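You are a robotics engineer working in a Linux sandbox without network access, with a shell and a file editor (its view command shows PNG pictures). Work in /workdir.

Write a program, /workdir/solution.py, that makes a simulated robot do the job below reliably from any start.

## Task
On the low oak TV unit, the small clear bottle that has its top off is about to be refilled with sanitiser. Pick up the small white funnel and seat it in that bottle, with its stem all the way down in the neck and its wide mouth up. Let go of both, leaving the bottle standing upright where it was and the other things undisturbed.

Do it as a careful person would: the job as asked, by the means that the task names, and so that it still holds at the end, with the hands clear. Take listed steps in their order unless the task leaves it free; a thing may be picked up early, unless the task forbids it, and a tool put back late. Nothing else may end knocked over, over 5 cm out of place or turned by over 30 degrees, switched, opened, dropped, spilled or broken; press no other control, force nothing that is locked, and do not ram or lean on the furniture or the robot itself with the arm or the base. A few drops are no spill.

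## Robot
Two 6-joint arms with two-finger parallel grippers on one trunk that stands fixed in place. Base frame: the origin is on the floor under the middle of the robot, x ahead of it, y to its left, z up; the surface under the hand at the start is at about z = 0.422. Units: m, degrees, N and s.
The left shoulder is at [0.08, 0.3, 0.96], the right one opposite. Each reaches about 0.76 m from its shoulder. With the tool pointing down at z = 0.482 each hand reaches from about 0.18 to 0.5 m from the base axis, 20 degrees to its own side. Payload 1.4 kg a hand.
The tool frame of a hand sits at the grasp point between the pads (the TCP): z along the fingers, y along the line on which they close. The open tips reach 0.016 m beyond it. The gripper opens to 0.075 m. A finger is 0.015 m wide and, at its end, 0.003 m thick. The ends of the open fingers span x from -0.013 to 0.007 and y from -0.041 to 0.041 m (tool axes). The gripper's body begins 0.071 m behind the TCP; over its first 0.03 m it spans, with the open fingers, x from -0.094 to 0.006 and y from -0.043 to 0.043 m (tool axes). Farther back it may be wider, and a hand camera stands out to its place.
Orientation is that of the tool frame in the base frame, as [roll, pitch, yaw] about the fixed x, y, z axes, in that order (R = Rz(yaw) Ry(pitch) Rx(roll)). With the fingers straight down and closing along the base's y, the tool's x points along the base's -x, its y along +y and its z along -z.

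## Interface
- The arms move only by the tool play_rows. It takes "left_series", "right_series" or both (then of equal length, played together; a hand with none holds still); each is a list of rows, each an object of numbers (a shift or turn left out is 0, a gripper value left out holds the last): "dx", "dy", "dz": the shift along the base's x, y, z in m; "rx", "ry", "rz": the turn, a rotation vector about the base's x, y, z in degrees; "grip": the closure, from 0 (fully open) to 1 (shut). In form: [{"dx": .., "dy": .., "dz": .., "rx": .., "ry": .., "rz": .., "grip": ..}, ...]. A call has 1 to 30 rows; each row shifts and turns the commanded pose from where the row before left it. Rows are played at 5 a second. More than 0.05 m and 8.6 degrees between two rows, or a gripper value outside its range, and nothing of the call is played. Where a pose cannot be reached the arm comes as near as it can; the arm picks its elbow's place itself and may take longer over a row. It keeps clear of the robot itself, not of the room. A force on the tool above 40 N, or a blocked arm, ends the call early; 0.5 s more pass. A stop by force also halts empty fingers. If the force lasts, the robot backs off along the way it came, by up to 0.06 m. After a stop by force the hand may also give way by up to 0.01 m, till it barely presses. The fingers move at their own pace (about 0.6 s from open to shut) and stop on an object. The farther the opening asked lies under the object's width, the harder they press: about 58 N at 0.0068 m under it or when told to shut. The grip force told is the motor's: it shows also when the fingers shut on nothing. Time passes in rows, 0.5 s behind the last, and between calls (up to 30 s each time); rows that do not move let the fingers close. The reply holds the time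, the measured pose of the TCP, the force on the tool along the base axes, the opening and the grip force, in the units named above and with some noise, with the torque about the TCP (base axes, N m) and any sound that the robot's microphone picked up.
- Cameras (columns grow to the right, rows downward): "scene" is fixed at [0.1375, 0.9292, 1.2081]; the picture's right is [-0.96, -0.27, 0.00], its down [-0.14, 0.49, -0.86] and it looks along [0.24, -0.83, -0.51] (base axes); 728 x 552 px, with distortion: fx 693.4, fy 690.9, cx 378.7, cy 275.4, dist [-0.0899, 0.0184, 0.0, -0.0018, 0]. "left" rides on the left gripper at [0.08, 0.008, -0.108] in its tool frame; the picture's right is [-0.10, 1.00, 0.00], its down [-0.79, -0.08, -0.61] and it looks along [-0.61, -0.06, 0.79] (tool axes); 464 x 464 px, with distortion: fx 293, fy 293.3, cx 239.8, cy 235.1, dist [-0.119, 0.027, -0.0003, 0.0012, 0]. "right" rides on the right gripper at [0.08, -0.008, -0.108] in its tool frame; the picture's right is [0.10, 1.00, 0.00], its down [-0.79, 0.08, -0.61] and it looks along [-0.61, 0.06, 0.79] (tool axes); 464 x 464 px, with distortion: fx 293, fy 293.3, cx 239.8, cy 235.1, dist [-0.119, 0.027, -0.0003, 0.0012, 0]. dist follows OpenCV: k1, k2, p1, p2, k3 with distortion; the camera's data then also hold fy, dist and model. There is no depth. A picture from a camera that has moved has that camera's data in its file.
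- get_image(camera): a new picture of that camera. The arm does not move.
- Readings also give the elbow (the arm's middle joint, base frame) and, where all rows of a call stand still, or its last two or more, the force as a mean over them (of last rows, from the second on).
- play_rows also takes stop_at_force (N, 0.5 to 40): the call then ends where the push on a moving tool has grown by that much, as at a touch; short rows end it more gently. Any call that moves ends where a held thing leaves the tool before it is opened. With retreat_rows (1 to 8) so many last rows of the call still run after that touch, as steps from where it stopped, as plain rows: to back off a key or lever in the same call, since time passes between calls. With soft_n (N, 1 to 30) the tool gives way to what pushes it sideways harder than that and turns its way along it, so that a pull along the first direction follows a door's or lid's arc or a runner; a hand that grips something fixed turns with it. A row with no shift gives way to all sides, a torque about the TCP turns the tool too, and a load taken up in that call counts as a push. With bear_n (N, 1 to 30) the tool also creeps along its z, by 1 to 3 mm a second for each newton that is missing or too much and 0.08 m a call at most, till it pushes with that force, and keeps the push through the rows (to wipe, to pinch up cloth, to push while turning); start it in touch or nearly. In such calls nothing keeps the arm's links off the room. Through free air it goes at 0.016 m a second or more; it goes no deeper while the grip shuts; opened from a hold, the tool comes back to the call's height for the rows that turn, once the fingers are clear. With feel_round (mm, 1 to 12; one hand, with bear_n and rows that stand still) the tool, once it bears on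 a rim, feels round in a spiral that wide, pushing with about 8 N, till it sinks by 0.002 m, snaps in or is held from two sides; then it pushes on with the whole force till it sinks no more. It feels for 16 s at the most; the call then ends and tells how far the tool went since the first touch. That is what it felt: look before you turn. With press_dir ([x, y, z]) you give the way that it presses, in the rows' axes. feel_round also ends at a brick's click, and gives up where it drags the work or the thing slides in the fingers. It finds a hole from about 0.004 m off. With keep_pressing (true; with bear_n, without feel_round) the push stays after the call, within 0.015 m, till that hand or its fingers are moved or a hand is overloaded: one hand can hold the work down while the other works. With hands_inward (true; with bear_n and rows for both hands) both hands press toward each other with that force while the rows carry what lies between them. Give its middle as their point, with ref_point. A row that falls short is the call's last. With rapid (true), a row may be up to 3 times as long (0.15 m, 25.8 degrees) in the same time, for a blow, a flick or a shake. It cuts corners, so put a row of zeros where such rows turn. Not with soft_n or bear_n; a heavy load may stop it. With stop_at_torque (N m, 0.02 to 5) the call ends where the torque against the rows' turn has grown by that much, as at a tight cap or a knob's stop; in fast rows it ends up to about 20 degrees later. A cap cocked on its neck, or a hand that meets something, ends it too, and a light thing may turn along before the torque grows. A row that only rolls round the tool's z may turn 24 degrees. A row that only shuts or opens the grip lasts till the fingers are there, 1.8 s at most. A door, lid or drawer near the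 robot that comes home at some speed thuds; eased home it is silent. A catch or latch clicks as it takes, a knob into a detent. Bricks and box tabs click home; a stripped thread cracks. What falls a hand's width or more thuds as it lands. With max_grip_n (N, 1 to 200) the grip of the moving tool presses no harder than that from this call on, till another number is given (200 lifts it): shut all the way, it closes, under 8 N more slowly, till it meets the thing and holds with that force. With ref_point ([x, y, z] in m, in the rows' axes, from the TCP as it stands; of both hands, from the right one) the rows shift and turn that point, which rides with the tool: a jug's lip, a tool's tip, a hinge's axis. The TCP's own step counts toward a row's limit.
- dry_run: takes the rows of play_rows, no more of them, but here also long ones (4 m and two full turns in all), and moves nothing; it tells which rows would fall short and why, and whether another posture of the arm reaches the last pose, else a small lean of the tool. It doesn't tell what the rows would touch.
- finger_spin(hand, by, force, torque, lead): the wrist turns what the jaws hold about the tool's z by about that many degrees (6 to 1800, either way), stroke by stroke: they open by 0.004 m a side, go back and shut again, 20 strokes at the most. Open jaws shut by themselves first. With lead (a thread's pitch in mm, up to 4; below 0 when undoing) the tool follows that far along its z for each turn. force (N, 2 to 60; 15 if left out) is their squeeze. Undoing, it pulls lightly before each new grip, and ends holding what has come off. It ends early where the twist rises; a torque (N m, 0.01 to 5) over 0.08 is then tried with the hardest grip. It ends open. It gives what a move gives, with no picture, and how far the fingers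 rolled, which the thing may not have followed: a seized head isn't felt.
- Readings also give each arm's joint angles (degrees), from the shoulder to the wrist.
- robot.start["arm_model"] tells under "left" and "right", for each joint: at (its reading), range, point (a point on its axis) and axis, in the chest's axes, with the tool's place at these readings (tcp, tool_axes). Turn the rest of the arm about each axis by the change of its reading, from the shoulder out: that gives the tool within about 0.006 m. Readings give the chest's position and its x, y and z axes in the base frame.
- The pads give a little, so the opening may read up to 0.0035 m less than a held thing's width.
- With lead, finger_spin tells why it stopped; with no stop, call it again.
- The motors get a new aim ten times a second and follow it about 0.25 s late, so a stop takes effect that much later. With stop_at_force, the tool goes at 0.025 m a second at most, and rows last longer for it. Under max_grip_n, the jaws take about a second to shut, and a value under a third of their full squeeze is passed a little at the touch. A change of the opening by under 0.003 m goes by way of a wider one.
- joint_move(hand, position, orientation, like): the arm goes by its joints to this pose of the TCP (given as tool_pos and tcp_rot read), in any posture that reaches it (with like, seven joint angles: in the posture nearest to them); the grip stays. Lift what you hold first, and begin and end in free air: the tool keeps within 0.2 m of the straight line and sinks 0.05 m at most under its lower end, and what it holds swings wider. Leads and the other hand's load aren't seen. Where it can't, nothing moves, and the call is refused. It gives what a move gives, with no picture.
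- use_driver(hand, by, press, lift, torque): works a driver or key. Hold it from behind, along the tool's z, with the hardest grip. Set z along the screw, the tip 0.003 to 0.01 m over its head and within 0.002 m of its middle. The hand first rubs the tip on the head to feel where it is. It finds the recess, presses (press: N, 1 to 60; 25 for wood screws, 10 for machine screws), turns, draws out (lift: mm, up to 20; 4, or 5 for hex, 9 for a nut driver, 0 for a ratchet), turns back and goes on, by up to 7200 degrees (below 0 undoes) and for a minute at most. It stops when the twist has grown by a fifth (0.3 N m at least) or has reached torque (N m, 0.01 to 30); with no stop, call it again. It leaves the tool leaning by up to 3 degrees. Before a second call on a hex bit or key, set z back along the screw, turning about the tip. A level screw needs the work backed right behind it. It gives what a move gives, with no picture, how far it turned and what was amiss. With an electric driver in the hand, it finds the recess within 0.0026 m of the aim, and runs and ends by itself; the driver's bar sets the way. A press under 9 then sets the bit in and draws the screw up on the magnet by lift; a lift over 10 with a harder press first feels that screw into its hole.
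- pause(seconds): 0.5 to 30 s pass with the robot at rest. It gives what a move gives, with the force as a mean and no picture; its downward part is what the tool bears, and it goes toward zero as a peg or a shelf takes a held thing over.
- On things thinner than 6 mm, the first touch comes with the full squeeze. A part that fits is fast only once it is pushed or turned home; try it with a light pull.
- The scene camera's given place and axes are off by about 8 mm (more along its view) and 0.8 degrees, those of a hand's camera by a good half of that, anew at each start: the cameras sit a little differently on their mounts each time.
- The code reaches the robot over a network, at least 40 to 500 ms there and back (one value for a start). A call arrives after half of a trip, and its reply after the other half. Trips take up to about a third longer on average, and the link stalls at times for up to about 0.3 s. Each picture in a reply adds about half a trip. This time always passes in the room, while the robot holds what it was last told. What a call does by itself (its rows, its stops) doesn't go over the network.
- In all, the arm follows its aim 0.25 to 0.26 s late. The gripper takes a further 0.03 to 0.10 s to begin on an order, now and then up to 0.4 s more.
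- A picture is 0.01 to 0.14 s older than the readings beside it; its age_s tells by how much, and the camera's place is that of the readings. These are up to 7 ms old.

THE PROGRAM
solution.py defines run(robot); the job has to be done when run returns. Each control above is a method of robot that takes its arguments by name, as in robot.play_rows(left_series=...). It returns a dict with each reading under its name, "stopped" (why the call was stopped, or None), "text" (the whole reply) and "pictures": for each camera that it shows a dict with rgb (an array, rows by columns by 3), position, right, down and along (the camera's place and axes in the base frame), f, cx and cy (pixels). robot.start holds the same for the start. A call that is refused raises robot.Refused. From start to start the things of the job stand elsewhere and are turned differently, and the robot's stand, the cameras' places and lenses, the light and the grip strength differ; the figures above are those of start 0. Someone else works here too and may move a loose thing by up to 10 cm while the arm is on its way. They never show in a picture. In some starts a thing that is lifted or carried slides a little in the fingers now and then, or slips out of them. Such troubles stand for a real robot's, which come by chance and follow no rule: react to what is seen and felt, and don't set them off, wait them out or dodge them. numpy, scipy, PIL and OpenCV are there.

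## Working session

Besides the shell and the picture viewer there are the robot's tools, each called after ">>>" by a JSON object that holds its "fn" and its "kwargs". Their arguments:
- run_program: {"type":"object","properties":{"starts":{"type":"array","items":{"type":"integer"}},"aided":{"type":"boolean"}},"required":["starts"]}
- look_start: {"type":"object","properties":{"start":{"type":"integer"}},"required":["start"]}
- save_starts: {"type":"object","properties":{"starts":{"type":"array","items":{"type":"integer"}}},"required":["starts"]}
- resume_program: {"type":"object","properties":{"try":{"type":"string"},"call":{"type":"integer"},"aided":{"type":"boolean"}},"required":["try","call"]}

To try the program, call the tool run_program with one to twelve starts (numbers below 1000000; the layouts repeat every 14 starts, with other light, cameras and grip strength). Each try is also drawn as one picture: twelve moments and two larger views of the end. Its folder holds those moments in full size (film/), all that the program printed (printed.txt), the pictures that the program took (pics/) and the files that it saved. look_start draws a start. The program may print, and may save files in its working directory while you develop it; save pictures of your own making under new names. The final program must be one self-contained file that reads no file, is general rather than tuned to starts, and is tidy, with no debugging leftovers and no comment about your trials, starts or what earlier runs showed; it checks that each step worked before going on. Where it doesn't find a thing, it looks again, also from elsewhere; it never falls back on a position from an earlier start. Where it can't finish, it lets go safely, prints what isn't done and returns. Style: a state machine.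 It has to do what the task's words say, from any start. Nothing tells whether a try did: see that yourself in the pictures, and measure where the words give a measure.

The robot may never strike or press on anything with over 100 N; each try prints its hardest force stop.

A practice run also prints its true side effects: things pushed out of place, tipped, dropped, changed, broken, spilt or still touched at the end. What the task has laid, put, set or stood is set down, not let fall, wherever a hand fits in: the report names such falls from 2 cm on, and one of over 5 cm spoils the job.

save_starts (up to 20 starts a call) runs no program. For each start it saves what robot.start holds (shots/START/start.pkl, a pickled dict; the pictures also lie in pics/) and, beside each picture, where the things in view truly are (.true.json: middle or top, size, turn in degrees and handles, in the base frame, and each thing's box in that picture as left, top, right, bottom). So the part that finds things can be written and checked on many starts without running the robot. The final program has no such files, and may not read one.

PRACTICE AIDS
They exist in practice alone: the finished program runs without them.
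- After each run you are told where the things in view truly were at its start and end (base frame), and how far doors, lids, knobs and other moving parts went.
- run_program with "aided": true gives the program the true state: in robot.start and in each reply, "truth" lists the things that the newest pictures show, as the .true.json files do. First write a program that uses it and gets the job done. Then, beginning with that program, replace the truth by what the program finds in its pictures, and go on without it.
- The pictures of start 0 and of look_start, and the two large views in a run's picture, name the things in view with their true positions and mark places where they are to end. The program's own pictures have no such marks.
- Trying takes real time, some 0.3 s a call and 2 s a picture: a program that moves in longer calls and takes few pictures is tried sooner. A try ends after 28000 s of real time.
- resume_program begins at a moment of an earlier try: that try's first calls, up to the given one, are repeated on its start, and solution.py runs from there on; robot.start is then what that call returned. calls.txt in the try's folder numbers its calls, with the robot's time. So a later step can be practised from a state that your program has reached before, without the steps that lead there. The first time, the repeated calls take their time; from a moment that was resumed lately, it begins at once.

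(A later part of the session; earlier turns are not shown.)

```bash
cd /workdir; ls; ls runs | tail -5; wc -l src/*.py; cat src/g_job.py
```

```text
__pycache__
cache
data
dev
pics
runs
shots
solution.py
src
start0
039_start114
040_start114
041_start86
042_start114
043_start86
   81 src/a_head.py
  231 src/b_vision.py
   89 src/c_scan.py
  300 src/d_arm.py
  111 src/e_room.py
  238 src/f_plan.py
  570 src/g_job.py
 1620 total


# ---------------------------------------------------------------- the job

# Where each hand looks over the table from, as (x, y, z, heading, tilt); it waits at the first.
LOOKOUTS = {
    "left": [(0.31, 0.33, 0.80, -35, 0), (0.42, 0.10, 0.78, -20, 5), (0.33, 0.02, 0.78, 0, -8)],
    "right": [(0.28, -0.30, 0.80, 40, 0), (0.36, -0.10, 0.78, 25, 0), (0.46, -0.02, 0.78, 20, 10)],
}
FAINT, SURE, PLAIN = 0.35, 0.55, 0.8  # shares of a fitted outline that the picture shows
FULL_DEPTH = FUNNEL_HEIGHT - SEAT  # of a seated funnel's tip in the neck
HOVER = 0.008  # how far over the neck the stem's tip is centred
AIM_OFF = (0.0, 0.0, 0.0015, -0.0015, 0.0)  # tried in turn, away from the camera, whose distances are least sure
RANGE_BIAS = -0.0005  # beside the white funnel, the clear bottle looks a little nearer than it is
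# Heights to travel at, each with the clearance that it must gain to be chosen. The lowest relies on the map.
TRAVEL_HEIGHTS = ((0.55, 0.025), (0.61, 0.0), (0.66, 0.002), (0.72, 0.0045), (0.78, 0.007))
MOST_STATES = 120


def lookout(arm, number):
    *pos, heading, tilt = LOOKOUTS[arm.name][number]
    return np.array(pos), Rotation.from_euler("yz", [180 - tilt, heading], degrees=True).as_matrix()


def track(view, shape, expected, rivals=(), hidden_by=None):
    """A thing's pose, about where it is expected or else at a rival guess, and the share of edges that agree."""
    steps = np.arange(-0.009, 0.0091, 0.001)
    shifts = lattice(steps, steps, [0.0]) @ frame_along(unit(expected.pos - view.pos)).T

    def fits_from(guess):
        scores = match(view, shape, guess, shifts, on_wood=False, hidden_by=hidden_by)
        return [fit(view, shape, Pose(guess.pos + shift, guess.axis), 0.008, 5.0, hidden_by, reaches)
                for shift in (0 * UP, shifts[scores.argmax()]) for reaches in (WIDE_SEARCH, NARROW_SEARCH)]

    fits = fits_from(expected)
    if max(agree for _, agree in fits) < PLAIN:
        fits += [(pose, agree - 0.06) for guess in rivals for pose, agree in fits_from(guess)]
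    pose, agree = max(fits, key=lambda f: f[1])
    trace("track", view=view, shape=shape, pose=pose, agree=agree, expected=expected)
    return pose, agree


def swung(funnel, pivot):
    """Poses that the funnel may have swung to round a pivot."""
    steps = np.radians(np.arange(-56, 57, 14))
    swings = turn(lattice(steps, steps, [0.0]) @ frame_along(funnel.axis).T)
    return [Pose(pivot + swing @ (funnel.pos - pivot), swing @ funnel.axis) for swing in swings]


def track_funnel(view, expected, rivals=()):
    """The funnel's pose, if it is about where it is expected or at a rival guess; else None."""
    pose, agree = track(view, FUNNEL, expected, rivals)
    return pose if agree > SURE else None


def track_bottle(view, top, hidden_by):
    """The pose of the upright bottle with its top about there, or None. Its clear neck is easily misjudged."""
    rivals = [Pose(top + UP * rise, UP) for rise in (-0.012, -0.006, 0.006, 0.012)]
    pose, agree = track(view, BOTTLE, Pose(top, UP), rivals, hidden_by)
    return pose if agree > SURE else None


def search(view, shape, expected, span, hidden_by=None):
    """Fits of a thing on the table within the span of where it is expected, the best first."""
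    area = (expected.pos[:2] - span, expected.pos[:2] + span)
    fits = []
    for yaw in [0] if abs(expected.axis[2]) > 0.9 else [-0.25, 0, 0.25]:
        for rise in (-0.012, 0, 0.012):
            stance = Pose(UP * (expected.pos[2] + rise), turn(UP * yaw) @ expected.axis)
            guesses = scan(view, shape, [stance], area, least=0.1, on_wood=False)[:2]
            fits += [fit(view, shape, guess, hidden_by=hidden_by) for _, guess in guesses]
    fits.sort(key=lambda f: -f[1])
    trace("find_near", view=view, shape=shape, pose=fits and fits[0][0], agree=fits[0][1] if fits else 0, expected=expected)
    return fits


def find_funnel(view, expected):
    return next((pose for pose, agree in search(view, FUNNEL, expected, 0.05) if agree > SURE), None)


def find_bottle(view, expected, hidden_by):
    for pose, _ in search(view, BOTTLE, Pose(expected.pos, UP), 0.045, hidden_by)[:3]:
        bottle = track_bottle(view, pose.pos, hidden_by)
        if bottle and (cap_pinkness(view, bottle) or 0) < PINK:
            return bottle
    return None


def level_by_bottles(arm, view):
    """Square a hand's axes and its view by the small bottles in the picture."""
    guesses = [pose for _, pose in scan(view, BOTTLE, [BOTTLE_STANDING])[:3]]
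    fits = [fit(view, BOTTLE, guess, reaches=(3, 2, 1.5, 1.5)) for guess in guesses]
    axes = [pose.axis for pose, agree in fits if agree > 0.5 and degrees_between(pose.axis, UP) < 9]
    arm.level(view, unit(sum(axes, 0.5 * UP)))


def settled(funnel):
    """The funnel in the nearest of the ways in which it can rest on the table."""
    x, y, z = funnel.axis
    stance = STANDING if z > 0.8 else UPSIDE_DOWN if z < -0.5 else lying(np.arctan2(y, x))
    return Pose(funnel.pos * LEVEL + stance.pos, stance.axis)


def is_seated(funnel, bottle):
    offset = funnel.pos - bottle.pos
    beside = length(offset - funnel.axis * (offset @ funnel.axis))
    return offset @ bottle.axis < SEAT + 0.006 and beside < 0.008 and degrees_between(funnel.axis, bottle.axis) < 15


class Job:
    """The state machine. Each state is a method that gives the next state."""

    def __init__(self, robot):
        self.robot = robot
        self.arms = [Arm(robot, "left"), Arm(robot, "right")]
        self.arm = self.arms[0]  # the one at work
        self.room = None
        self.leg = None
        self.funnel = None  # its pose as the working hand saw it before gripping it
        self.held = None  # its pose in the tool frame while it is gripped
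        self.gripped_at = None  # the tool's pose when it gripped
        self.doubted = None  # where the funnel was mapped when the hand last found it elsewhere
        self.dead_ends = 0  # times that no plan was found since the funnel was last moved
        self.failures = []  # legs that went wrong
        self.mouth = None  # where the bottle's mouth was before the stem touched it
        self.missed_entries = 0
        self.range_error = 0.0  # how much too far off the camera takes the neck to be, compared with the stem
        self.obstacle = None  # why the last plan failed
        self.done = False

    def run(self):
        state = self.survey
        for count in range(MOST_STATES + 3):
            trace("state", name=state.__name__, job=self)
            try:
                state = state() if count < MOST_STATES else self.give_up()
            except Stopped:
                trace("stopped", why=_tb.format_exc()[-200:])
                state = self.rethink
            if state is None or self.done:
                break
        if self.done:
            print("Done: the funnel is seated in the bottle.")
        else:
            print(f"Not done: the funnel is not seated in the bottle, as {self.obstacle or 'too many steps failed'}.")

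    # ------------------------------------------------------------ moves

    def travel(self, arm, pos, rot):
        """Go up, across and down, as low as the things on the table allow."""
        if not arm.aim_known:
            arm.settle_aim()
        near = length(pos - arm.pos) < 0.05 and Rotation.from_matrix(rot @ arm.rot.T).magnitude() < 0.3
        if near and arm.move(pos, rot):
            return
        options = []
        for height, dislike in TRAVEL_HEIGHTS:
            start, end = (at_height(p, max(p[2], height)) for p in (arm.pos, pos))
            rise, can_rise = arm.line(start, arm.rot)
            sink, can_sink = arm.line(pos, rot, (end, rot))
            across = np.linspace(rise[-1], sink[0], 20)
            gap = self.room.clearance(*arm.balls(across, OPEN_GAP, self.held)).min() if self.room else height - 0.78
            options.append((can_rise and can_sink, min(gap, 0.035) - dislike, np.vstack([rise, across, sink])))
        arm.follow(max(options, key=lambda option: option[:2])[2], 0.08 if self.held else 0.12)

    def stand_off(self, pos, rot):
        self.travel(self.arm, pos + STAND_OFF * way_out(rot), rot)

    def park(self, arm):
        self.travel(arm, *lookout(arm, 0))

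    def placing(self, hold, target):
        """The tool's pose that puts the hold at the target with the least turn."""
        rot = turn(turn_onto(self.arm.rot @ hold.axis, target.axis)) @ self.arm.rot
        return target.pos - rot @ hold.pos, rot

    def bring(self, hold, target, offset):
        """Move straight till the hold is at the target plus the offset, unless that takes a large turn."""
        pos, rot = self.placing(hold, target)
        return degrees_between(self.arm.rot @ hold.axis, target.axis) < 12 and self.arm.move(pos + offset, rot)

    def lift(self):
        """Raise the gripped funnel a little. Tells whether it came along."""
        try:
            self.arm.shift(UP * 0.02)
        except Stopped:
            return False
        return self.arm.holds_something() and bool(self.see_held(self.arm.look()))

    def back_off(self):
        arm = self.arm
        if arm.pos[2] < TABLE_Z + 0.19:
            arm.shift(0.035 * UP if self.held else -0.022 * arm.rot @ FINGER_LINE)
            arm.shift(0.06 * way_out(arm.rot))

    def let_go(self):
        self.held = None
        self.arm.set_fingers(self.leg.grip.opening if self.leg else OPEN_GAP)
        self.back_off()
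        self.arm.set_fingers(OPEN_GAP)

    # ------------------------------------------------------------ sights

    def see_held(self, view):
        """Measure anew how the funnel sits in the fingers. A faint outline can only confirm the last measure."""
        expected = self.arm.from_tool(self.held)
        if view.shows(FUNNEL.edges(expected, view.pos, 0.003)[0]).mean() < 0.4:  # hidden by the fingers
            return expected if self.arm.holds_something() else None
        funnel, agree = track(view, FUNNEL, expected, swung(expected, self.arm.pos))
        if agree > SURE:
            self.held = self.arm.to_tool(funnel)
            return funnel
        return expected if agree > FAINT and length(funnel.pos - expected.pos) < 0.004 else None

    def see_neck(self, memory=0.0):
        """Measure funnel and bottle in one picture, keeping a share of the bottle's last distance.

        Tells whether both were found.
        """
        view, before = self.arm.look(), self.room.bottle
        funnel = self.see_held(view)
        bottle = funnel and track_bottle(view, before.pos, funnel)
        if bottle:
            change = self.sight() * ((bottle.pos - before.pos) @ self.sight())
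            self.room.bottle = Pose(bottle.pos - memory * change, bottle.axis)
        trace("neck", depth=round(self.depth() * 1000, 1), miss=-self.from_stem(self.neck()), tilt=round(self.tilt(), 1))
        return bool(bottle)

    def note_funnel(self, view, funnel):
        """Keep the funnel's pose, and square the hand's axes by the way it rests on the table."""
        if on_table(funnel):
            funnel = self.arm.level(view, funnel.axis, settled(funnel).axis)(funnel)
            self.arm.table_error = (funnel.pos - settled(funnel).pos)[2]
        self.funnel, self.room.funnel = funnel, settled(funnel) if on_table(funnel) else funnel

    def sight(self):
        return unit(self.room.bottle.pos - self.arm.pos - self.arm.rot @ self.arm.camera_pos)

    def neck(self):
        """The middle of the bottle's mouth."""
        return self.room.bottle.pos - self.range_error * self.sight()

    def depth(self):
        """How far the held funnel's tip is below the top of the neck."""
        funnel = self.arm.from_tool(self.held)
        return (self.neck() - funnel.pos + FUNNEL_HEIGHT * funnel.axis) @ self.room.bottle.axis

    def tilt(self):
        return degrees_between(self.arm.rot @ self.held.axis, self.room.bottle.axis)

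    def stem(self, rise=None):
        """A point on the held funnel's stem in the tool frame: so far over its tip, else the nearest to the neck."""
        return self.held.pos - self.held.axis * (FUNNEL_HEIGHT - (max(self.depth(), 0) if rise is None else rise))

    def from_stem(self, point, rise=None):
        """The way from that point of the stem to another."""
        return point - self.arm.pos - self.arm.rot @ self.stem(rise)

    def stem_is_inside(self):
        return self.depth() > 0.003 and length(self.from_stem(self.neck()) * LEVEL) < 0.006

    # ------------------------------------------------------------ states

    def survey(self):
        """Look over the table from both hands and the fixed camera."""
        arms = sorted(self.arms, key=lambda arm: arm is not self.arm)
        views = []
        for number in range(2 + min(self.dead_ends, 1)):
            for arm in arms:
                self.travel(arm, *lookout(arm, number))
                views.append(arm.look())
                level_by_bottles(arm, views[-1])
                if number:
                    self.park(arm)
        views.append(View(self.robot.get_image(camera="scene")["pictures"]["scene"]))
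        self.room = Room(views, self.room.posts if self.room and self.dead_ends < 2 else [])
        for arm in arms:  # after a dead end, hope for more reach till a closer look tells
            arm.table_error = 0.008 * self.dead_ends - 0.005
        trace("room", room=self.room, views=views)
        return self.choose

    def choose(self):
        """Plan the next leg: which hand, which grip, and where to."""
        room = self.room
        missing = [name for name, thing in (("funnel", room.funnel), ("open bottle", room.bottle), ("wall", room.wall))
                   if not thing]
        holding = (self.arm, self.leg.grip._replace(hold=self.held)) if self.held else ()
        leg = None if missing else plan(room, self.arms, self.failures, *holding)
        trace("plan", leg=leg)
        if not leg:
            self.obstacle = f"the {missing[0]} was not found" if missing else "no hand can take it there"
            self.dead_ends += 1
            return self.give_up if self.dead_ends > 4 else self.put_back if self.held else self.survey
        self.leg, self.obstacle = leg, None
        if leg.arm is not self.arm:
            self.park(self.arm)
            self.arm = leg.arm
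        return self.carry if self.held else self.approach

    def approach(self):
        """Bring the open hand near the funnel and find it from there."""
        arm, room = self.arm, self.room
        mapped = room.funnel
        self.stand_off(*best_pose(room, arm, self.leg.grip, mapped))
        view = arm.look()
        funnel = find_funnel(view, mapped)
        if not funnel:
            return self.survey
        self.note_funnel(view, funnel)
        confirmed = self.doubted is not None and length(mapped.pos - self.doubted) < 0.015
        if length((room.funnel.pos - mapped.pos) * LEVEL) > 0.025 and not confirmed:
            self.doubted = mapped.pos
            return self.survey
        room.shift(room.funnel.pos - mapped.pos)
        return self.reach

    def reach(self):
        """Bring the fingers round the funnel, looking on the way."""
        arm, room = self.arm, self.room
        leg = plan(room, self.arms, self.failures, arm)
        trace("plan", leg=leg)
        if not leg:
            return self.choose
        self.leg = leg
        pos, rot = best_pose(room, arm, leg.grip, room.funnel)
        self.stand_off(pos, rot)
        arm.set_fingers(leg.grip.opening)
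        if leg.manner == "rake":
            return self.rake
        back = -rot @ FINGER_LINE
        for offset in (STAND_OFF * way_out(rot), 0.05 * way_out(rot), 0.022 * back, 0 * back):
            moved = any(self.bring(leg.grip.hold, self.funnel, offset + short * back) for short in (0, 0.002, 0.004))
            view = arm.look()
            funnel = moved and track_funnel(view, self.funnel)
            if not funnel:
                return self.recover if moved else self.rethink
            self.note_funnel(view, funnel)
        return self.grip

    def grip(self):
        """Centre the fingers on the funnel, close them lightly, lift it and see that it comes along."""
        arm, hold = self.arm, self.leg.grip.hold
        for _ in range(4):
            miss = arm.to_tool(self.funnel).pos - hold.pos
            trace("grip", miss=miss)
            if np.all(np.abs(miss) < [0.0025, 0.0012, 0.003]):
                break
            if abs(miss[2]) > 0.003:
                arm.shift(arm.rot @ miss, hold.pos, 0.02)
            arm.trim(hold.pos, self.funnel.pos, arm.rot[:, :2], 0.0008)
            self.funnel = track_funnel(arm.look(), self.funnel) or self.funnel
        if length(arm.to_tool(self.funnel).pos - hold.pos) > 0.008:
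            return self.rethink
        self.held, self.gripped_at = arm.to_tool(self.funnel), (arm.pos, arm.rot)
        arm.shut()
        trace("shut", gap=arm.gap)
        if not arm.holds_something():
            return self.rethink
        if self.leg.manner == "tug":
            return self.tug
        if not self.lift():
            arm.move(*self.gripped_at)
            self.held = None
            return self.rethink
        self.dead_ends = 0
        return self.carry if degrees_between(self.held.axis, hold.axis) < 12 else self.choose

    def tug(self):
        """Slide the funnel in from the edge of reach, to where it can be gripped well."""
        moved = self.arm.shift((self.leg.target.pos - self.room.funnel.pos) * LEVEL + 0.004 * UP)
        if not (moved and self.arm.holds_something()):
            self.held = None
            return self.rethink
        self.dead_ends = 0
        self.let_go()
        return self.survey

    def rake(self):
        """Set one finger before the mouth of a funnel that no grip reaches, and push it round toward the arm."""
        arm, hold = self.arm, self.leg.grip.hold
        back, inward = -arm.rot @ FINGER_LINE, unit((arm.base - self.funnel.pos) * LEVEL)

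        def go(offset):
            return arm.shift(self.funnel.pos + offset - arm.from_tool(hold).pos, hold.pos, 0.03)

        for offset in (0.05 * way_out(arm.rot), 0.022 * back, 0 * back):
            self.funnel = track_funnel(arm.look(), self.funnel)
            if not self.funnel:
                return self.recover
            go(offset)
        if any(go(short * inward - RAKE_DIP * UP) for short in (0.008, 0.012, 0.016, 0.02)):
            trace("raked", view=arm.look() and 0)
            arm.shift(self.leg.target.pos - self.room.funnel.pos, hold.pos, 0.03)
            trace("raked", view=arm.look() and 0)
        self.back_off()
        return self.survey

    def carry(self):
        """Take the funnel to just before its target, and look at both from there."""
        arm, room = self.arm, self.room
        target = self.leg.target if on_table(self.leg.target) else seated_in(room.bottle)
        goal = best_pose(room, arm, self.leg.grip._replace(hold=self.held), target)
        if goal is None:
            return self.choose
        self.stand_off(*goal)
        view = arm.look()
        funnel = self.see_held(view)
        if not funnel:
            return self.put_back if arm.holds_something() else self.recover
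        if on_table(target):
            level_by_bottles(arm, view)
            return self.set_down
        bottle = find_bottle(view, room.bottle, funnel)
        if not bottle and arm.shift(-0.03 * way_out(arm.rot)):
            view = arm.look()
            bottle = find_bottle(view, room.bottle, self.see_held(view) or funnel)
        if not bottle:
            return self.put_back
        bottle = arm.level(view, bottle.axis)(bottle)
        elsewhere = length((bottle.pos - room.bottle.pos) * LEVEL) > 0.025
        if not elsewhere:
            room.shift(bottle.pos - room.bottle.pos)
        room.bottle, self.range_error = bottle, RANGE_BIAS
        if elsewhere:
            return self.choose
        if arm.solve(*self.placing(self.held, seated_in(bottle)))[1] < 0.015:  # farther off than planned for
            self.stand_off(*(best_pose(room, arm, self.leg.grip._replace(hold=self.held), seated_in(bottle)) or goal))
        return self.align

    def align(self):
        """Hold the funnel upright, a finger's width over the neck."""
        for depth in (-0.03, -0.014, -0.014, -0.014):
            if not (self.bring(self.held, seated_in(self.room.bottle), UP * (FULL_DEPTH - depth)) and self.see_neck()):
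                return self.recover
            if depth > -0.02 and self.tilt() < 3:
                break
        return self.enter

    def enter(self):
        """Steer the stem's tip into the neck, a few millimetres for each picture.

        The shoulder sticks the most, so the tip is first put on the arc along which the shoulder lowers it.
        """
        arm, pushed_from, on_rim = self.arm, [], False
        self.mouth = self.neck()
        for step in range(25):
            tip, height = self.stem(0), -self.depth()
            way = unit(arm.levers(arm.joints, tip)[0][1])
            across = frame_along(way)[:, :2]
            aside = unit(self.sight() * LEVEL) * AIM_OFF[self.missed_entries % len(AIM_OFF)]
            miss = self.from_stem(self.neck() + aside - 0.0003 * unit(way * LEVEL), 0)
            off = length(miss @ across)
            trace("enter", miss=miss @ across, height=round(height * 1000, 1))
            stalled = len(pushed_from) > 1 and pushed_from[-2] - height < 0.0009
            on_rim = len(pushed_from) > 3 or (stalled and arm.bears_down())
            if on_rim:
                break
            if height > 0.0015:
                self.mouth = self.neck()
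                if off > 0.0035:
                    arm.shift(miss + way * HOVER / way[2], tip, 0.02)
                elif off > 0.0008 + 0.00003 * step:
                    arm.creep(tip, 0.7 * miss, across, height - np.clip(height, HOVER - 0.003, HOVER + 0.001))
                else:
                    arm.creep(tip, 0.7 * miss, across, 0.004)
            elif off < 0.003:
                arm.creep(tip, 0 * UP, across, 0.003)
                pushed_from.append(height)
            else:
                break
            if not self.see_neck(memory=0.5) or self.tilt() > 7:
                break
            if self.stem_is_inside():
                return self.insert
            if arm.spare < 0.003:  # a straight arm can't be steered
                return self.rethink
        if on_rim or len(pushed_from) > 2:
            # The tip has stood on the rim, which tells the neck's true distance.
            steepness = self.sight() @ self.room.bottle.axis
            self.range_error -= np.median(pushed_from[1:]) * steepness / (steepness ** 2 + 0.1)
            self.range_error = np.clip(self.range_error, -0.0035, 0.0035)
            trace("range", error=round(self.range_error * 1000, 1))
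        return self.withdraw

    def insert(self):
        """Lower the stem down the neck, seeing at each step that it is inside, and let go at the bottom."""
        arm, last = self.arm, FULL_DEPTH - 0.0015
        for depth in (0.013, last, last, last):
            by = self.from_stem(self.mouth) * LEVEL - UP * (depth - self.depth())
            if not (arm.shift(by, self.stem(), 0.015) and self.see_neck(memory=0.5) and self.stem_is_inside()):
                break
            if self.depth() > last - 0.002 and length((self.neck() - self.mouth) * LEVEL) < 0.004:
                self.let_go()
                return self.check
            arm.trim(self.stem(), self.mouth, np.eye(3)[:, :2], 0.0018)
        return self.withdraw

    def withdraw(self):
        """Lift the stem clear of the neck, to aim again."""
        self.missed_entries += 1
        self.arm.shift(UP * max(0.014 + self.depth(), 0.003), self.stem())
        self.room.bottle = Pose(self.room.bottle.pos - (self.room.bottle.axis - UP) * BOTTLE_HEIGHT, UP)
        if self.missed_entries % len(AIM_OFF) == 0:
            return self.rethink
        if not self.see_neck():
            return self.recover
        return self.enter if self.tilt() < 4 else self.align

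    def set_down(self):
        """Put the funnel on the table, for a new grip or for the other hand."""
        for height in (0.03, 0.008):
            offset = UP * (self.arm.table_error + height)
            if not (self.bring(self.held, self.leg.target, offset) and self.see_held(self.arm.look())):
                return self.put_back if self.arm.holds_something() else self.recover
        self.bring(self.held, self.leg.target, UP * (self.arm.table_error - 0.001))
        self.let_go()
        return self.survey

    def put_back(self):
        """Put the funnel down where it was picked up, to look again with empty hands."""
        self.failures.append(self.leg)
        pos, rot = self.gripped_at
        self.stand_off(pos, rot)
        for offset in (0.02 * UP, 0 * UP):
            self.arm.move(pos + offset, rot)
        self.let_go()
        return self.survey

    def check(self):
        """See, from up to three places, that the funnel sits deep and upright in the standing bottle."""
        arm, room = self.arm, self.room
        room.funnel = None
        for _ in range(3):
            view = arm.look()
            bottle = find_bottle(view, room.bottle, seated_in(room.bottle))
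            funnel = bottle and track_funnel(view, seated_in(bottle), swung(seated_in(bottle), bottle.pos))
            trace("check", funnel=funnel, bottle=bottle)
            if funnel and is_seated(funnel, bottle) and degrees_between(bottle.axis, UP) < 8:
                return self.finish
            room.funnel = funnel or room.funnel
            arm.shift(-0.01 * way_out(arm.rot))
        return self.choose if room.funnel else self.survey

    def rethink(self):
        """Count a failure against this hand and grip, so that the next plan prefers others."""
        self.failures += [self.leg] if self.leg else []
        return self.recover

    def recover(self):
        """Get clear after a stop or a failed step, and go on with or without the funnel."""
        if self.held and self.arm.holds_something():
            self.back_off()
            return self.choose
        bottle = self.room and self.room.bottle
        at_neck = bottle and length(self.arm.pos - seated_in(bottle).pos) < 0.05
        self.let_go()
        return self.check if at_neck else self.survey

    def finish(self):
        self.done = True
        self.park(self.arm)

    def give_up(self):
        if self.held:
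            self.put_back()
        self.park(self.arm)


def run(robot):
    Job(robot).run()
```

```bash
cd /workdir; cat src/f_plan.py
```

```text
# ---------------------------------------------------------------- grips and plans

SPINS = np.radians(np.arange(0, 360, 4.0))
STAND_OFF = 0.085  # from a place of work to where the hand first looks at it
FINGERTIP = np.array([0.001, 0.0, 0.016])  # midway between the two, in the tool frame
FINGER_LINE = unit(np.array([0.3, 0.0, 0.95]))  # the way the fingers point, in the tool frame
WALL_SLOPE = np.radians(27)  # of the funnel's wall near the rim, from its axis
STOP_COST = 10  # what putting the funnel down on the way weighs against awkward poses
FAILURE_COST = 6  # and what a grip weighs that has just failed
RAKE_DIP = 0.007  # how far a raking finger sinks as it comes in from the edge of reach

# A way to hold the funnel: its pose in the tool frame, the fingers' opening round it, what speaks against it,
# and the tool's axes where they are not free to turn round the funnel.
Grip = namedtuple("Grip", "hold opening cost rot", defaults=[None])
# An arm takes the funnel there with that grip: it carries it, tugs it along the table or rakes it with one finger.
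Leg = namedtuple("Leg", "arm grip target manner", defaults=["carry"])


def across_rim(slant, depth, cost):
    """Both fingers outside the rim, so far beyond it and leaning so far from the funnel's axis."""
    return Grip(Pose(FINGERTIP - depth * FINGER_LINE, np.array([-np.sin(slant), 0.0, -np.cos(slant)])), 0.061, cost)


def on_wall(slant, side, askew=0.0, bite=0.011):
    """One finger in the mouth and one outside, leaning so far along the wall and so far across it.

    Fingers that are askew must bite deeper, since the funnel slides back as they turn it square.
    """
    down_wall, outward = np.array([np.sin(slant), 0.0, np.cos(slant)]), np.array([0.0, side, 0.0])
    sine, cosine = np.sin(WALL_SLOPE + askew), np.cos(WALL_SLOPE + askew)
    wedge = 0.02 * askew
    rim = FINGERTIP - (bite + 0.008 * np.sin(askew)) * FINGER_LINE - outward * wedge / 2
    hold = Pose(rim - FUNNEL_RADIUS * (cosine * outward - sine * down_wall), -cosine * down_wall - sine * outward)
    return Grip(hold, 0.022 + wedge, 3 + 4 * (slant - 0.3) ** 2 + 30 * askew ** 2)


def on_stem(slant):
    """Both fingertips on the stem."""
    axis = np.array([-np.sin(slant), 0.0, -np.cos(slant)])
    return Grip(Pose(FINGERTIP - 0.0045 * FINGER_LINE + 0.035 * axis, axis), 0.019, 4)


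GRIPS = ([across_rim(slant, 0.014, 0) for slant in np.radians(np.arange(10, 62, 4))]
         + [across_rim(slant, 0.008, 1.5) for slant in np.radians(np.arange(-30, 135, 6))]
         + [on_wall(slant, side) for slant in np.radians(np.arange(-12, 50, 10)) for side in (1, -1)]
         + [on_wall(slant, side, askew) for slant, side, askew in lattice([0.1, 0.5], [1, -1], [0.35, 0.6, 0.85])]
         + [on_stem(slant) for slant in np.radians(np.arange(100, 285, 12))])
# These take only the brink of the rim: they reach farther, but aren't trusted to carry the funnel.
TUGS = [on_wall(*lean, bite=0.005) for lean in lattice([0.0, 0.3, 0.6], [1, -1], [0.0, 0.2, 0.4, 0.6])]


def can_seat(hold):
    """Whether a hold leaves the stem free and is firm enough to steer it."""
    return (hold.pos - FINGERTIP) @ hold.axis < 0.022 and abs(hold.axis[1]) < 0.68


def seated_in(bottle):
    return Pose(bottle.pos + bottle.axis * SEAT, bottle.axis)


def on_table(funnel):
    return funnel.pos[2] < TABLE_Z + BOTTLE_HEIGHT - 0.015


def way_out(rot):
    """The direction in which the hand leaves a place: between straight up and straight back."""
    return unit(UP - rot[..., 2])


def tool_poses(room, arm, grips, target, spins=SPINS):
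    """For each grip, the tool's poses round the axis of a funnel at the target, and how awkward each is."""
    frames = np.array([frame_along(grip.hold.axis).T for grip in grips])
    rots = frame_along(target.axis) @ turn(spins[:, None] * UP) @ frames[:, None]
    pos = target.pos - np.einsum("gsij,gj->gsi", rots, [grip.hold.pos for grip in grips])
    openings = np.array([[grip.opening] for grip in grips])
    upward = rots[..., 2, :]
    half_widths = FINGER_FRAME[:, 1] + openings[..., None] / 2
    fingers = (upward * [1, 0, 1]) @ FINGER_FRAME.T - np.abs(upward[..., 1:2]) * half_widths
    body = upward @ HAND_BALLS[:, :3].T - HAND_BALLS[:, 3] - 0.008
    over_table = pos[..., 2] + np.minimum(fingers.min(axis=-1), body.min(axis=-1)) - TABLE_Z
    camera_rise = np.degrees(np.arcsin(unit(pos + rots @ arm.camera_pos - target.pos)[..., 2]))
    able = (over_table > 0) & (upward[..., 2] < -0.3)
    if not on_table(target):
        able &= (camera_rise > -5) & (camera_rise < 55) & np.array([[can_seat(grip.hold)] for grip in grips])
    joints, spare = arm.solve(pos[able] + UP * arm.table_error * on_table(target), rots[able])
    back_joints, back_spare = arm.solve(pos[able] + STAND_OFF * way_out(rots[able]), rots[able])
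    reached = arm.can_take(joints, spare, True) & arm.can_take(back_joints, back_spare, True)
    able[able] = reached
    costs = np.full(able.shape, np.inf)
    if able.any():
        joints, spare, rise = joints[reached], spare[reached], camera_rise[able]
        gap = np.minimum(room.clearance(*arm.balls(joints, openings[np.nonzero(able)[0], 0]), on_table(target)),
                         room.clearance(*arm.balls(back_joints[reached], OPEN_GAP)) + 0.005)
        shoulder_left = np.degrees(arm.limits[1, 1] - joints[:, 1])
        wants = [(0.035 - spare) / 0.015, (0.05 - gap) / 0.016, (0.012 - over_table[able]) / 0.005,
                 (0.02 - gap) / 0.003 if on_table(target) else (0.02 - spare) / 0.008,
                 (11 - shoulder_left) / 4.5, 4.5 - shoulder_left, np.abs(joints[:, 4]) / 0.8, np.abs(joints[:, 5]) / 2,
                 (15 - rise) / 15, (rise - 30) / 20 * (not on_table(target))]
        costs[able] = np.where(gap > 0.008, np.sum(np.maximum(wants, 0) ** 2, axis=0), np.inf)
    return pos, rots, costs


def best_pose(room, arm, grip, target):
    """The least awkward tool pose for the target, or None."""
    if grip.rot is not None:
        return target.pos - grip.rot @ grip.hold.pos, grip.rot
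    pos, rots, costs = (values[0] for values in tool_poses(room, arm, [grip], target))
    return (pos[costs.argmin()], rots[costs.argmin()]) if np.isfinite(costs.min()) else None


def free_of(room, spots):
    """Those of the spots on the table that are clear of the things and of the front edge."""
    away, wall = room.wall
    things = np.array([post.top for post in room.posts] + [room.bottle.pos])
    clear = length((spots[:, None] - things) * LEVEL).min(axis=1) > 0.07
    return spots[clear & (spots @ away > wall - TABLE_DEPTH + 0.065)]


def resting_places(room):
    """Ways to put the funnel down on the table, in front of the things."""
    away, wall = room.wall
    along = np.cross(UP, away)
    things = np.array([post.top for post in room.posts] + [room.bottle.pos]) @ along
    spots = lattice(wall - TABLE_DEPTH + np.array([0.07, 0.105, 0.14]),
                    np.arange(things.min() + 0.04, things.max() + 0.02, 0.035)) @ [away, along]
    stances = [STANDING] + [lying(angle) for angle in np.arange(12) * np.pi / 6]
    return [Pose(spot + stance.pos + 0.02 * stance.axis * LEVEL, stance.axis)
            for spot in free_of(room, spots) for stance in stances]


def tipped(place):
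    """The funnel on its rim, turned up just so far that it will roll over into the lying pose."""
    dip = np.radians(18)
    return Pose(at_height(place.pos, TABLE_Z + FUNNEL_RADIUS * np.cos(dip)),
                unit(place.axis * LEVEL) * np.cos(dip) - UP * np.sin(dip))


def distrust(arm, grip, failures):
    """What the legs that have failed say against a grip."""
    return sum(FAILURE_COST * np.exp(-(degrees_between(grip.hold.axis, leg.grip.hold.axis) / 15) ** 2)
               for leg in failures if leg.arm is arm and leg.grip.opening == grip.opening)


def plan_tug(room, arm, failures):
    """What it costs to draw the funnel a little nearer to an arm, and that leg."""
    funnel = room.funnel
    costs = tool_poses(room, arm, TUGS, funnel)[2].min(axis=1)
    costs += [STOP_COST + grip.cost + distrust(arm, grip, failures) for grip in TUGS]
    spots = free_of(room, funnel.pos + 0.06 * bearing(SPINS))
    spot = min(spots, key=lambda spot: length(spot - arm.base), default=funnel.pos)
    helps = length(spot - arm.base) < length(funnel.pos - arm.base) - 0.015
    return costs.min() if helps else np.inf, Leg(arm, TUGS[costs.argmin()], Pose(spot, funnel.axis), "tug")


def rake_poses(room, arm):
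    """Tool poses within reach that have one open finger just before the top of the lying funnel's mouth."""
    funnel = room.funnel
    choices = lattice(np.arange(-100, 101, 10), np.arange(-30, 31, 5), np.arange(130, 171, 5), [0, 3, 6, 9])
    heading, depth = np.arctan2(*(funnel.pos - arm.base)[1::-1]), choices[:, 3] / 1000
    rots = turn(UP * heading) @ Rotation.from_euler("zxy", choices[:, :3], degrees=True).as_matrix()
    edgewise, facing, _ = (funnel.axis @ rots).T
    half_gap = np.sign(facing)[:, None] * rots[:, :, 1] * OPEN_GAP / 2
    rise = np.outer(FUNNEL_RADIUS - depth, unit(UP - funnel.axis * funnel.axis[2]))
    tip = funnel.pos + rise + np.outer(0.004 + 0.006 * np.abs(edgewise), funnel.axis)
    pos = tip - half_gap - rots @ FINGERTIP
    joints, spare = arm.solve(pos + UP * arm.table_error, rots)
    shoulder_left = np.degrees(arm.limits[1, 1] - joints[:, 1])
    wants = [(0.009 - depth) / 0.003, (1 - np.abs(facing)) / 0.2, (3 - shoulder_left) / 1.5, (0.015 - spare) / 0.008]
    able = arm.can_take(joints, spare - 0.004) & ((tip - 2 * half_gap)[:, 2] > TABLE_Z + RAKE_DIP + 0.005)
    return pos[able], rots[able], np.sum(np.maximum(wants, 0) ** 2, axis=0)[able]


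def plan_rake(room, arm):
    """The leg that pushes a lying funnel stem first, which turns its mouth toward the arm; or None."""
    funnel = room.funnel
    inward, stemward = unit((arm.base - funnel.pos) * LEVEL), unit(-funnel.axis * LEVEL)
    middle = funnel.pos + 0.02 * stemward
    strokes = free_of(room, middle + np.vstack([far * bearing(SPINS) for far in (0.03, 0.045, 0.06)])) - middle
    pos, rots, costs = rake_poses(room, arm)
    if not (len(pos) and len(strokes) and on_table(funnel) and abs(funnel.axis[2]) < 0.8 and inward @ stemward > -0.7):
        return None
    stroke = strokes[length(strokes - 0.06 * unit(stemward + 0.2 * inward)).argmin()]
    gap = np.min([room.clearance(*arm.balls(arm.solve(pos + by, rots)[0], OPEN_GAP))
                  for by in (0, stroke, STAND_OFF * way_out(rots))], axis=0)
    best = np.where(gap > 0.008, costs + np.maximum((0.025 - gap) / 0.008, 0) ** 2, np.inf).argmin()
    trace("rake", choice=pos[best], gap=round(gap[best] * 1000), cost=round(costs[best], 1), stroke=stroke)
    grip = Grip(Pose((funnel.pos - pos[best]) @ rots[best], funnel.axis @ rots[best]), OPEN_GAP, 0, rots[best])
    return Leg(arm, grip, Pose(funnel.pos + stroke, funnel.axis), "rake") if gap[best] > 0.008 else None


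def plan(room, arms, failures, first_arm=None, holding=None):
    """The first leg of the easiest way to the bottle, with stops on the table where no grip serves both ends."""
    options = [(arm, grip) for arm in arms for grip in GRIPS]
    dislike = np.array([grip.cost + distrust(arm, grip, failures) for arm, grip in options])

    def costs(target):
        return np.concatenate([tool_poses(room, arm, GRIPS, target, SPINS[::2])[2].min(axis=1) for arm in arms])

    if holding:
        firsts, at_start = [(first_arm, holding)], np.zeros(1)
    else:
        firsts, to_grip = options, costs(room.funnel)
        first_arms = [first_arm] if first_arm else arms
        at_start = dislike + to_grip + [0 if arm in first_arms else np.inf for arm, _ in options]
        tug_cost, tug = min((plan_tug(room, arm, failures) for arm in first_arms), key=lambda option: option[0])
        if tug_cost < at_start.min():
            return tug
        if to_grip.min() == np.inf:
            return plan_rake(room, min(first_arms, key=lambda arm: length(room.funnel.pos - arm.base)))
    if at_start.min() == np.inf:
        return None

    def first_leg(target, at_target):
        if on_table(target):
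            doubt = sum(FAILURE_COST / 2 for leg in failures if length(leg.target.pos - target.pos) < 0.03)
        else:
            doubt = distrust(first_arm, holding, failures) if holding else 0
        return at_start + doubt + (tool_poses(room, first_arm, [holding], target)[2].min() if holding else at_target)

    targets = [seated_in(room.bottle)]
    table = [costs(targets[0])]
    if first_leg(targets[0], table[0]).min() > STOP_COST + at_start.min() + table[0].min() + 2:
        targets += resting_places(room)
        table += [costs(target) for target in targets[1:]]
    table = np.array(table)
    legs = (dislike + table[:, None] + table).min(axis=-1) + STOP_COST
    rest = np.r_[0, np.full(len(targets) - 1, np.inf)]
    for _ in range(3):
        rest = np.minimum(rest, (legs + rest).min(axis=1))
    ends = list(zip(targets, table, rest))
    if not can_seat(holding.hold) if holding else room.funnel.axis[2] < 0:
        ends += [(tipped(place), costs(tipped(place)), cost) for place, _, cost in ends if place.axis[2] < 0.8]
    total = np.array([first_leg(target, at_target) + cost for target, at_target, cost in ends])
    end, option = np.unravel_index(total.argmin(), total.shape)
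    trace("cost", total=round(total.min(), 1), rest=round(ends[end][2], 1))
    return Leg(*firsts[option], ends[end][0]) if np.isfinite(total.min()) else None
```

```bash
cd /workdir; ls runs/043_start86 runs/043_start86/pics | head -80; tail -60 runs/043_start86/printed.txt | cut -c1-220
```

```text
runs/043_start86:
calls.txt
film
film.png
log.pkl
pics
printed.txt
solution.py
trace.txt

runs/043_start86/pics:
036_left.json
036_left.png
037_right.json
037_right.png
038_scene.json
038_scene.png
042_left.json
042_left.png
046_right.json
046_right.png
049_left.json
049_left.png
053_right.json
053_right.png
055_scene.json
055_scene.png
058_left.json
058_left.png
061_left.json
061_left.png
064_left.json
064_left.png
066_left.json
066_left.png
068_left.json
068_left.png
071_left.json
071_left.png
076_left.json
076_left.png
078_right.json
078_right.png
080_left.json
080_left.png
084_right.json
084_right.png
086_scene.json
086_scene.png
089_left.json
089_left.png
093_left.json
093_left.png
095_left.json
095_left.png
098_left.json
098_left.png
100_left.json
100_left.png
103_left.json
103_left.png
117_left.json
117_left.png
119_right.json
119_right.png
122_left.json
122_left.png
125_right.json
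125_right.png
127_scene.json
127_scene.png
130_left.json
130_left.png
134_left.json
134_left.png
136_left.json
136_left.png
139_left.json
139_left.png
141_left.json
Not done: the funnel is not seated in the bottle, as no hand can take it there.
```

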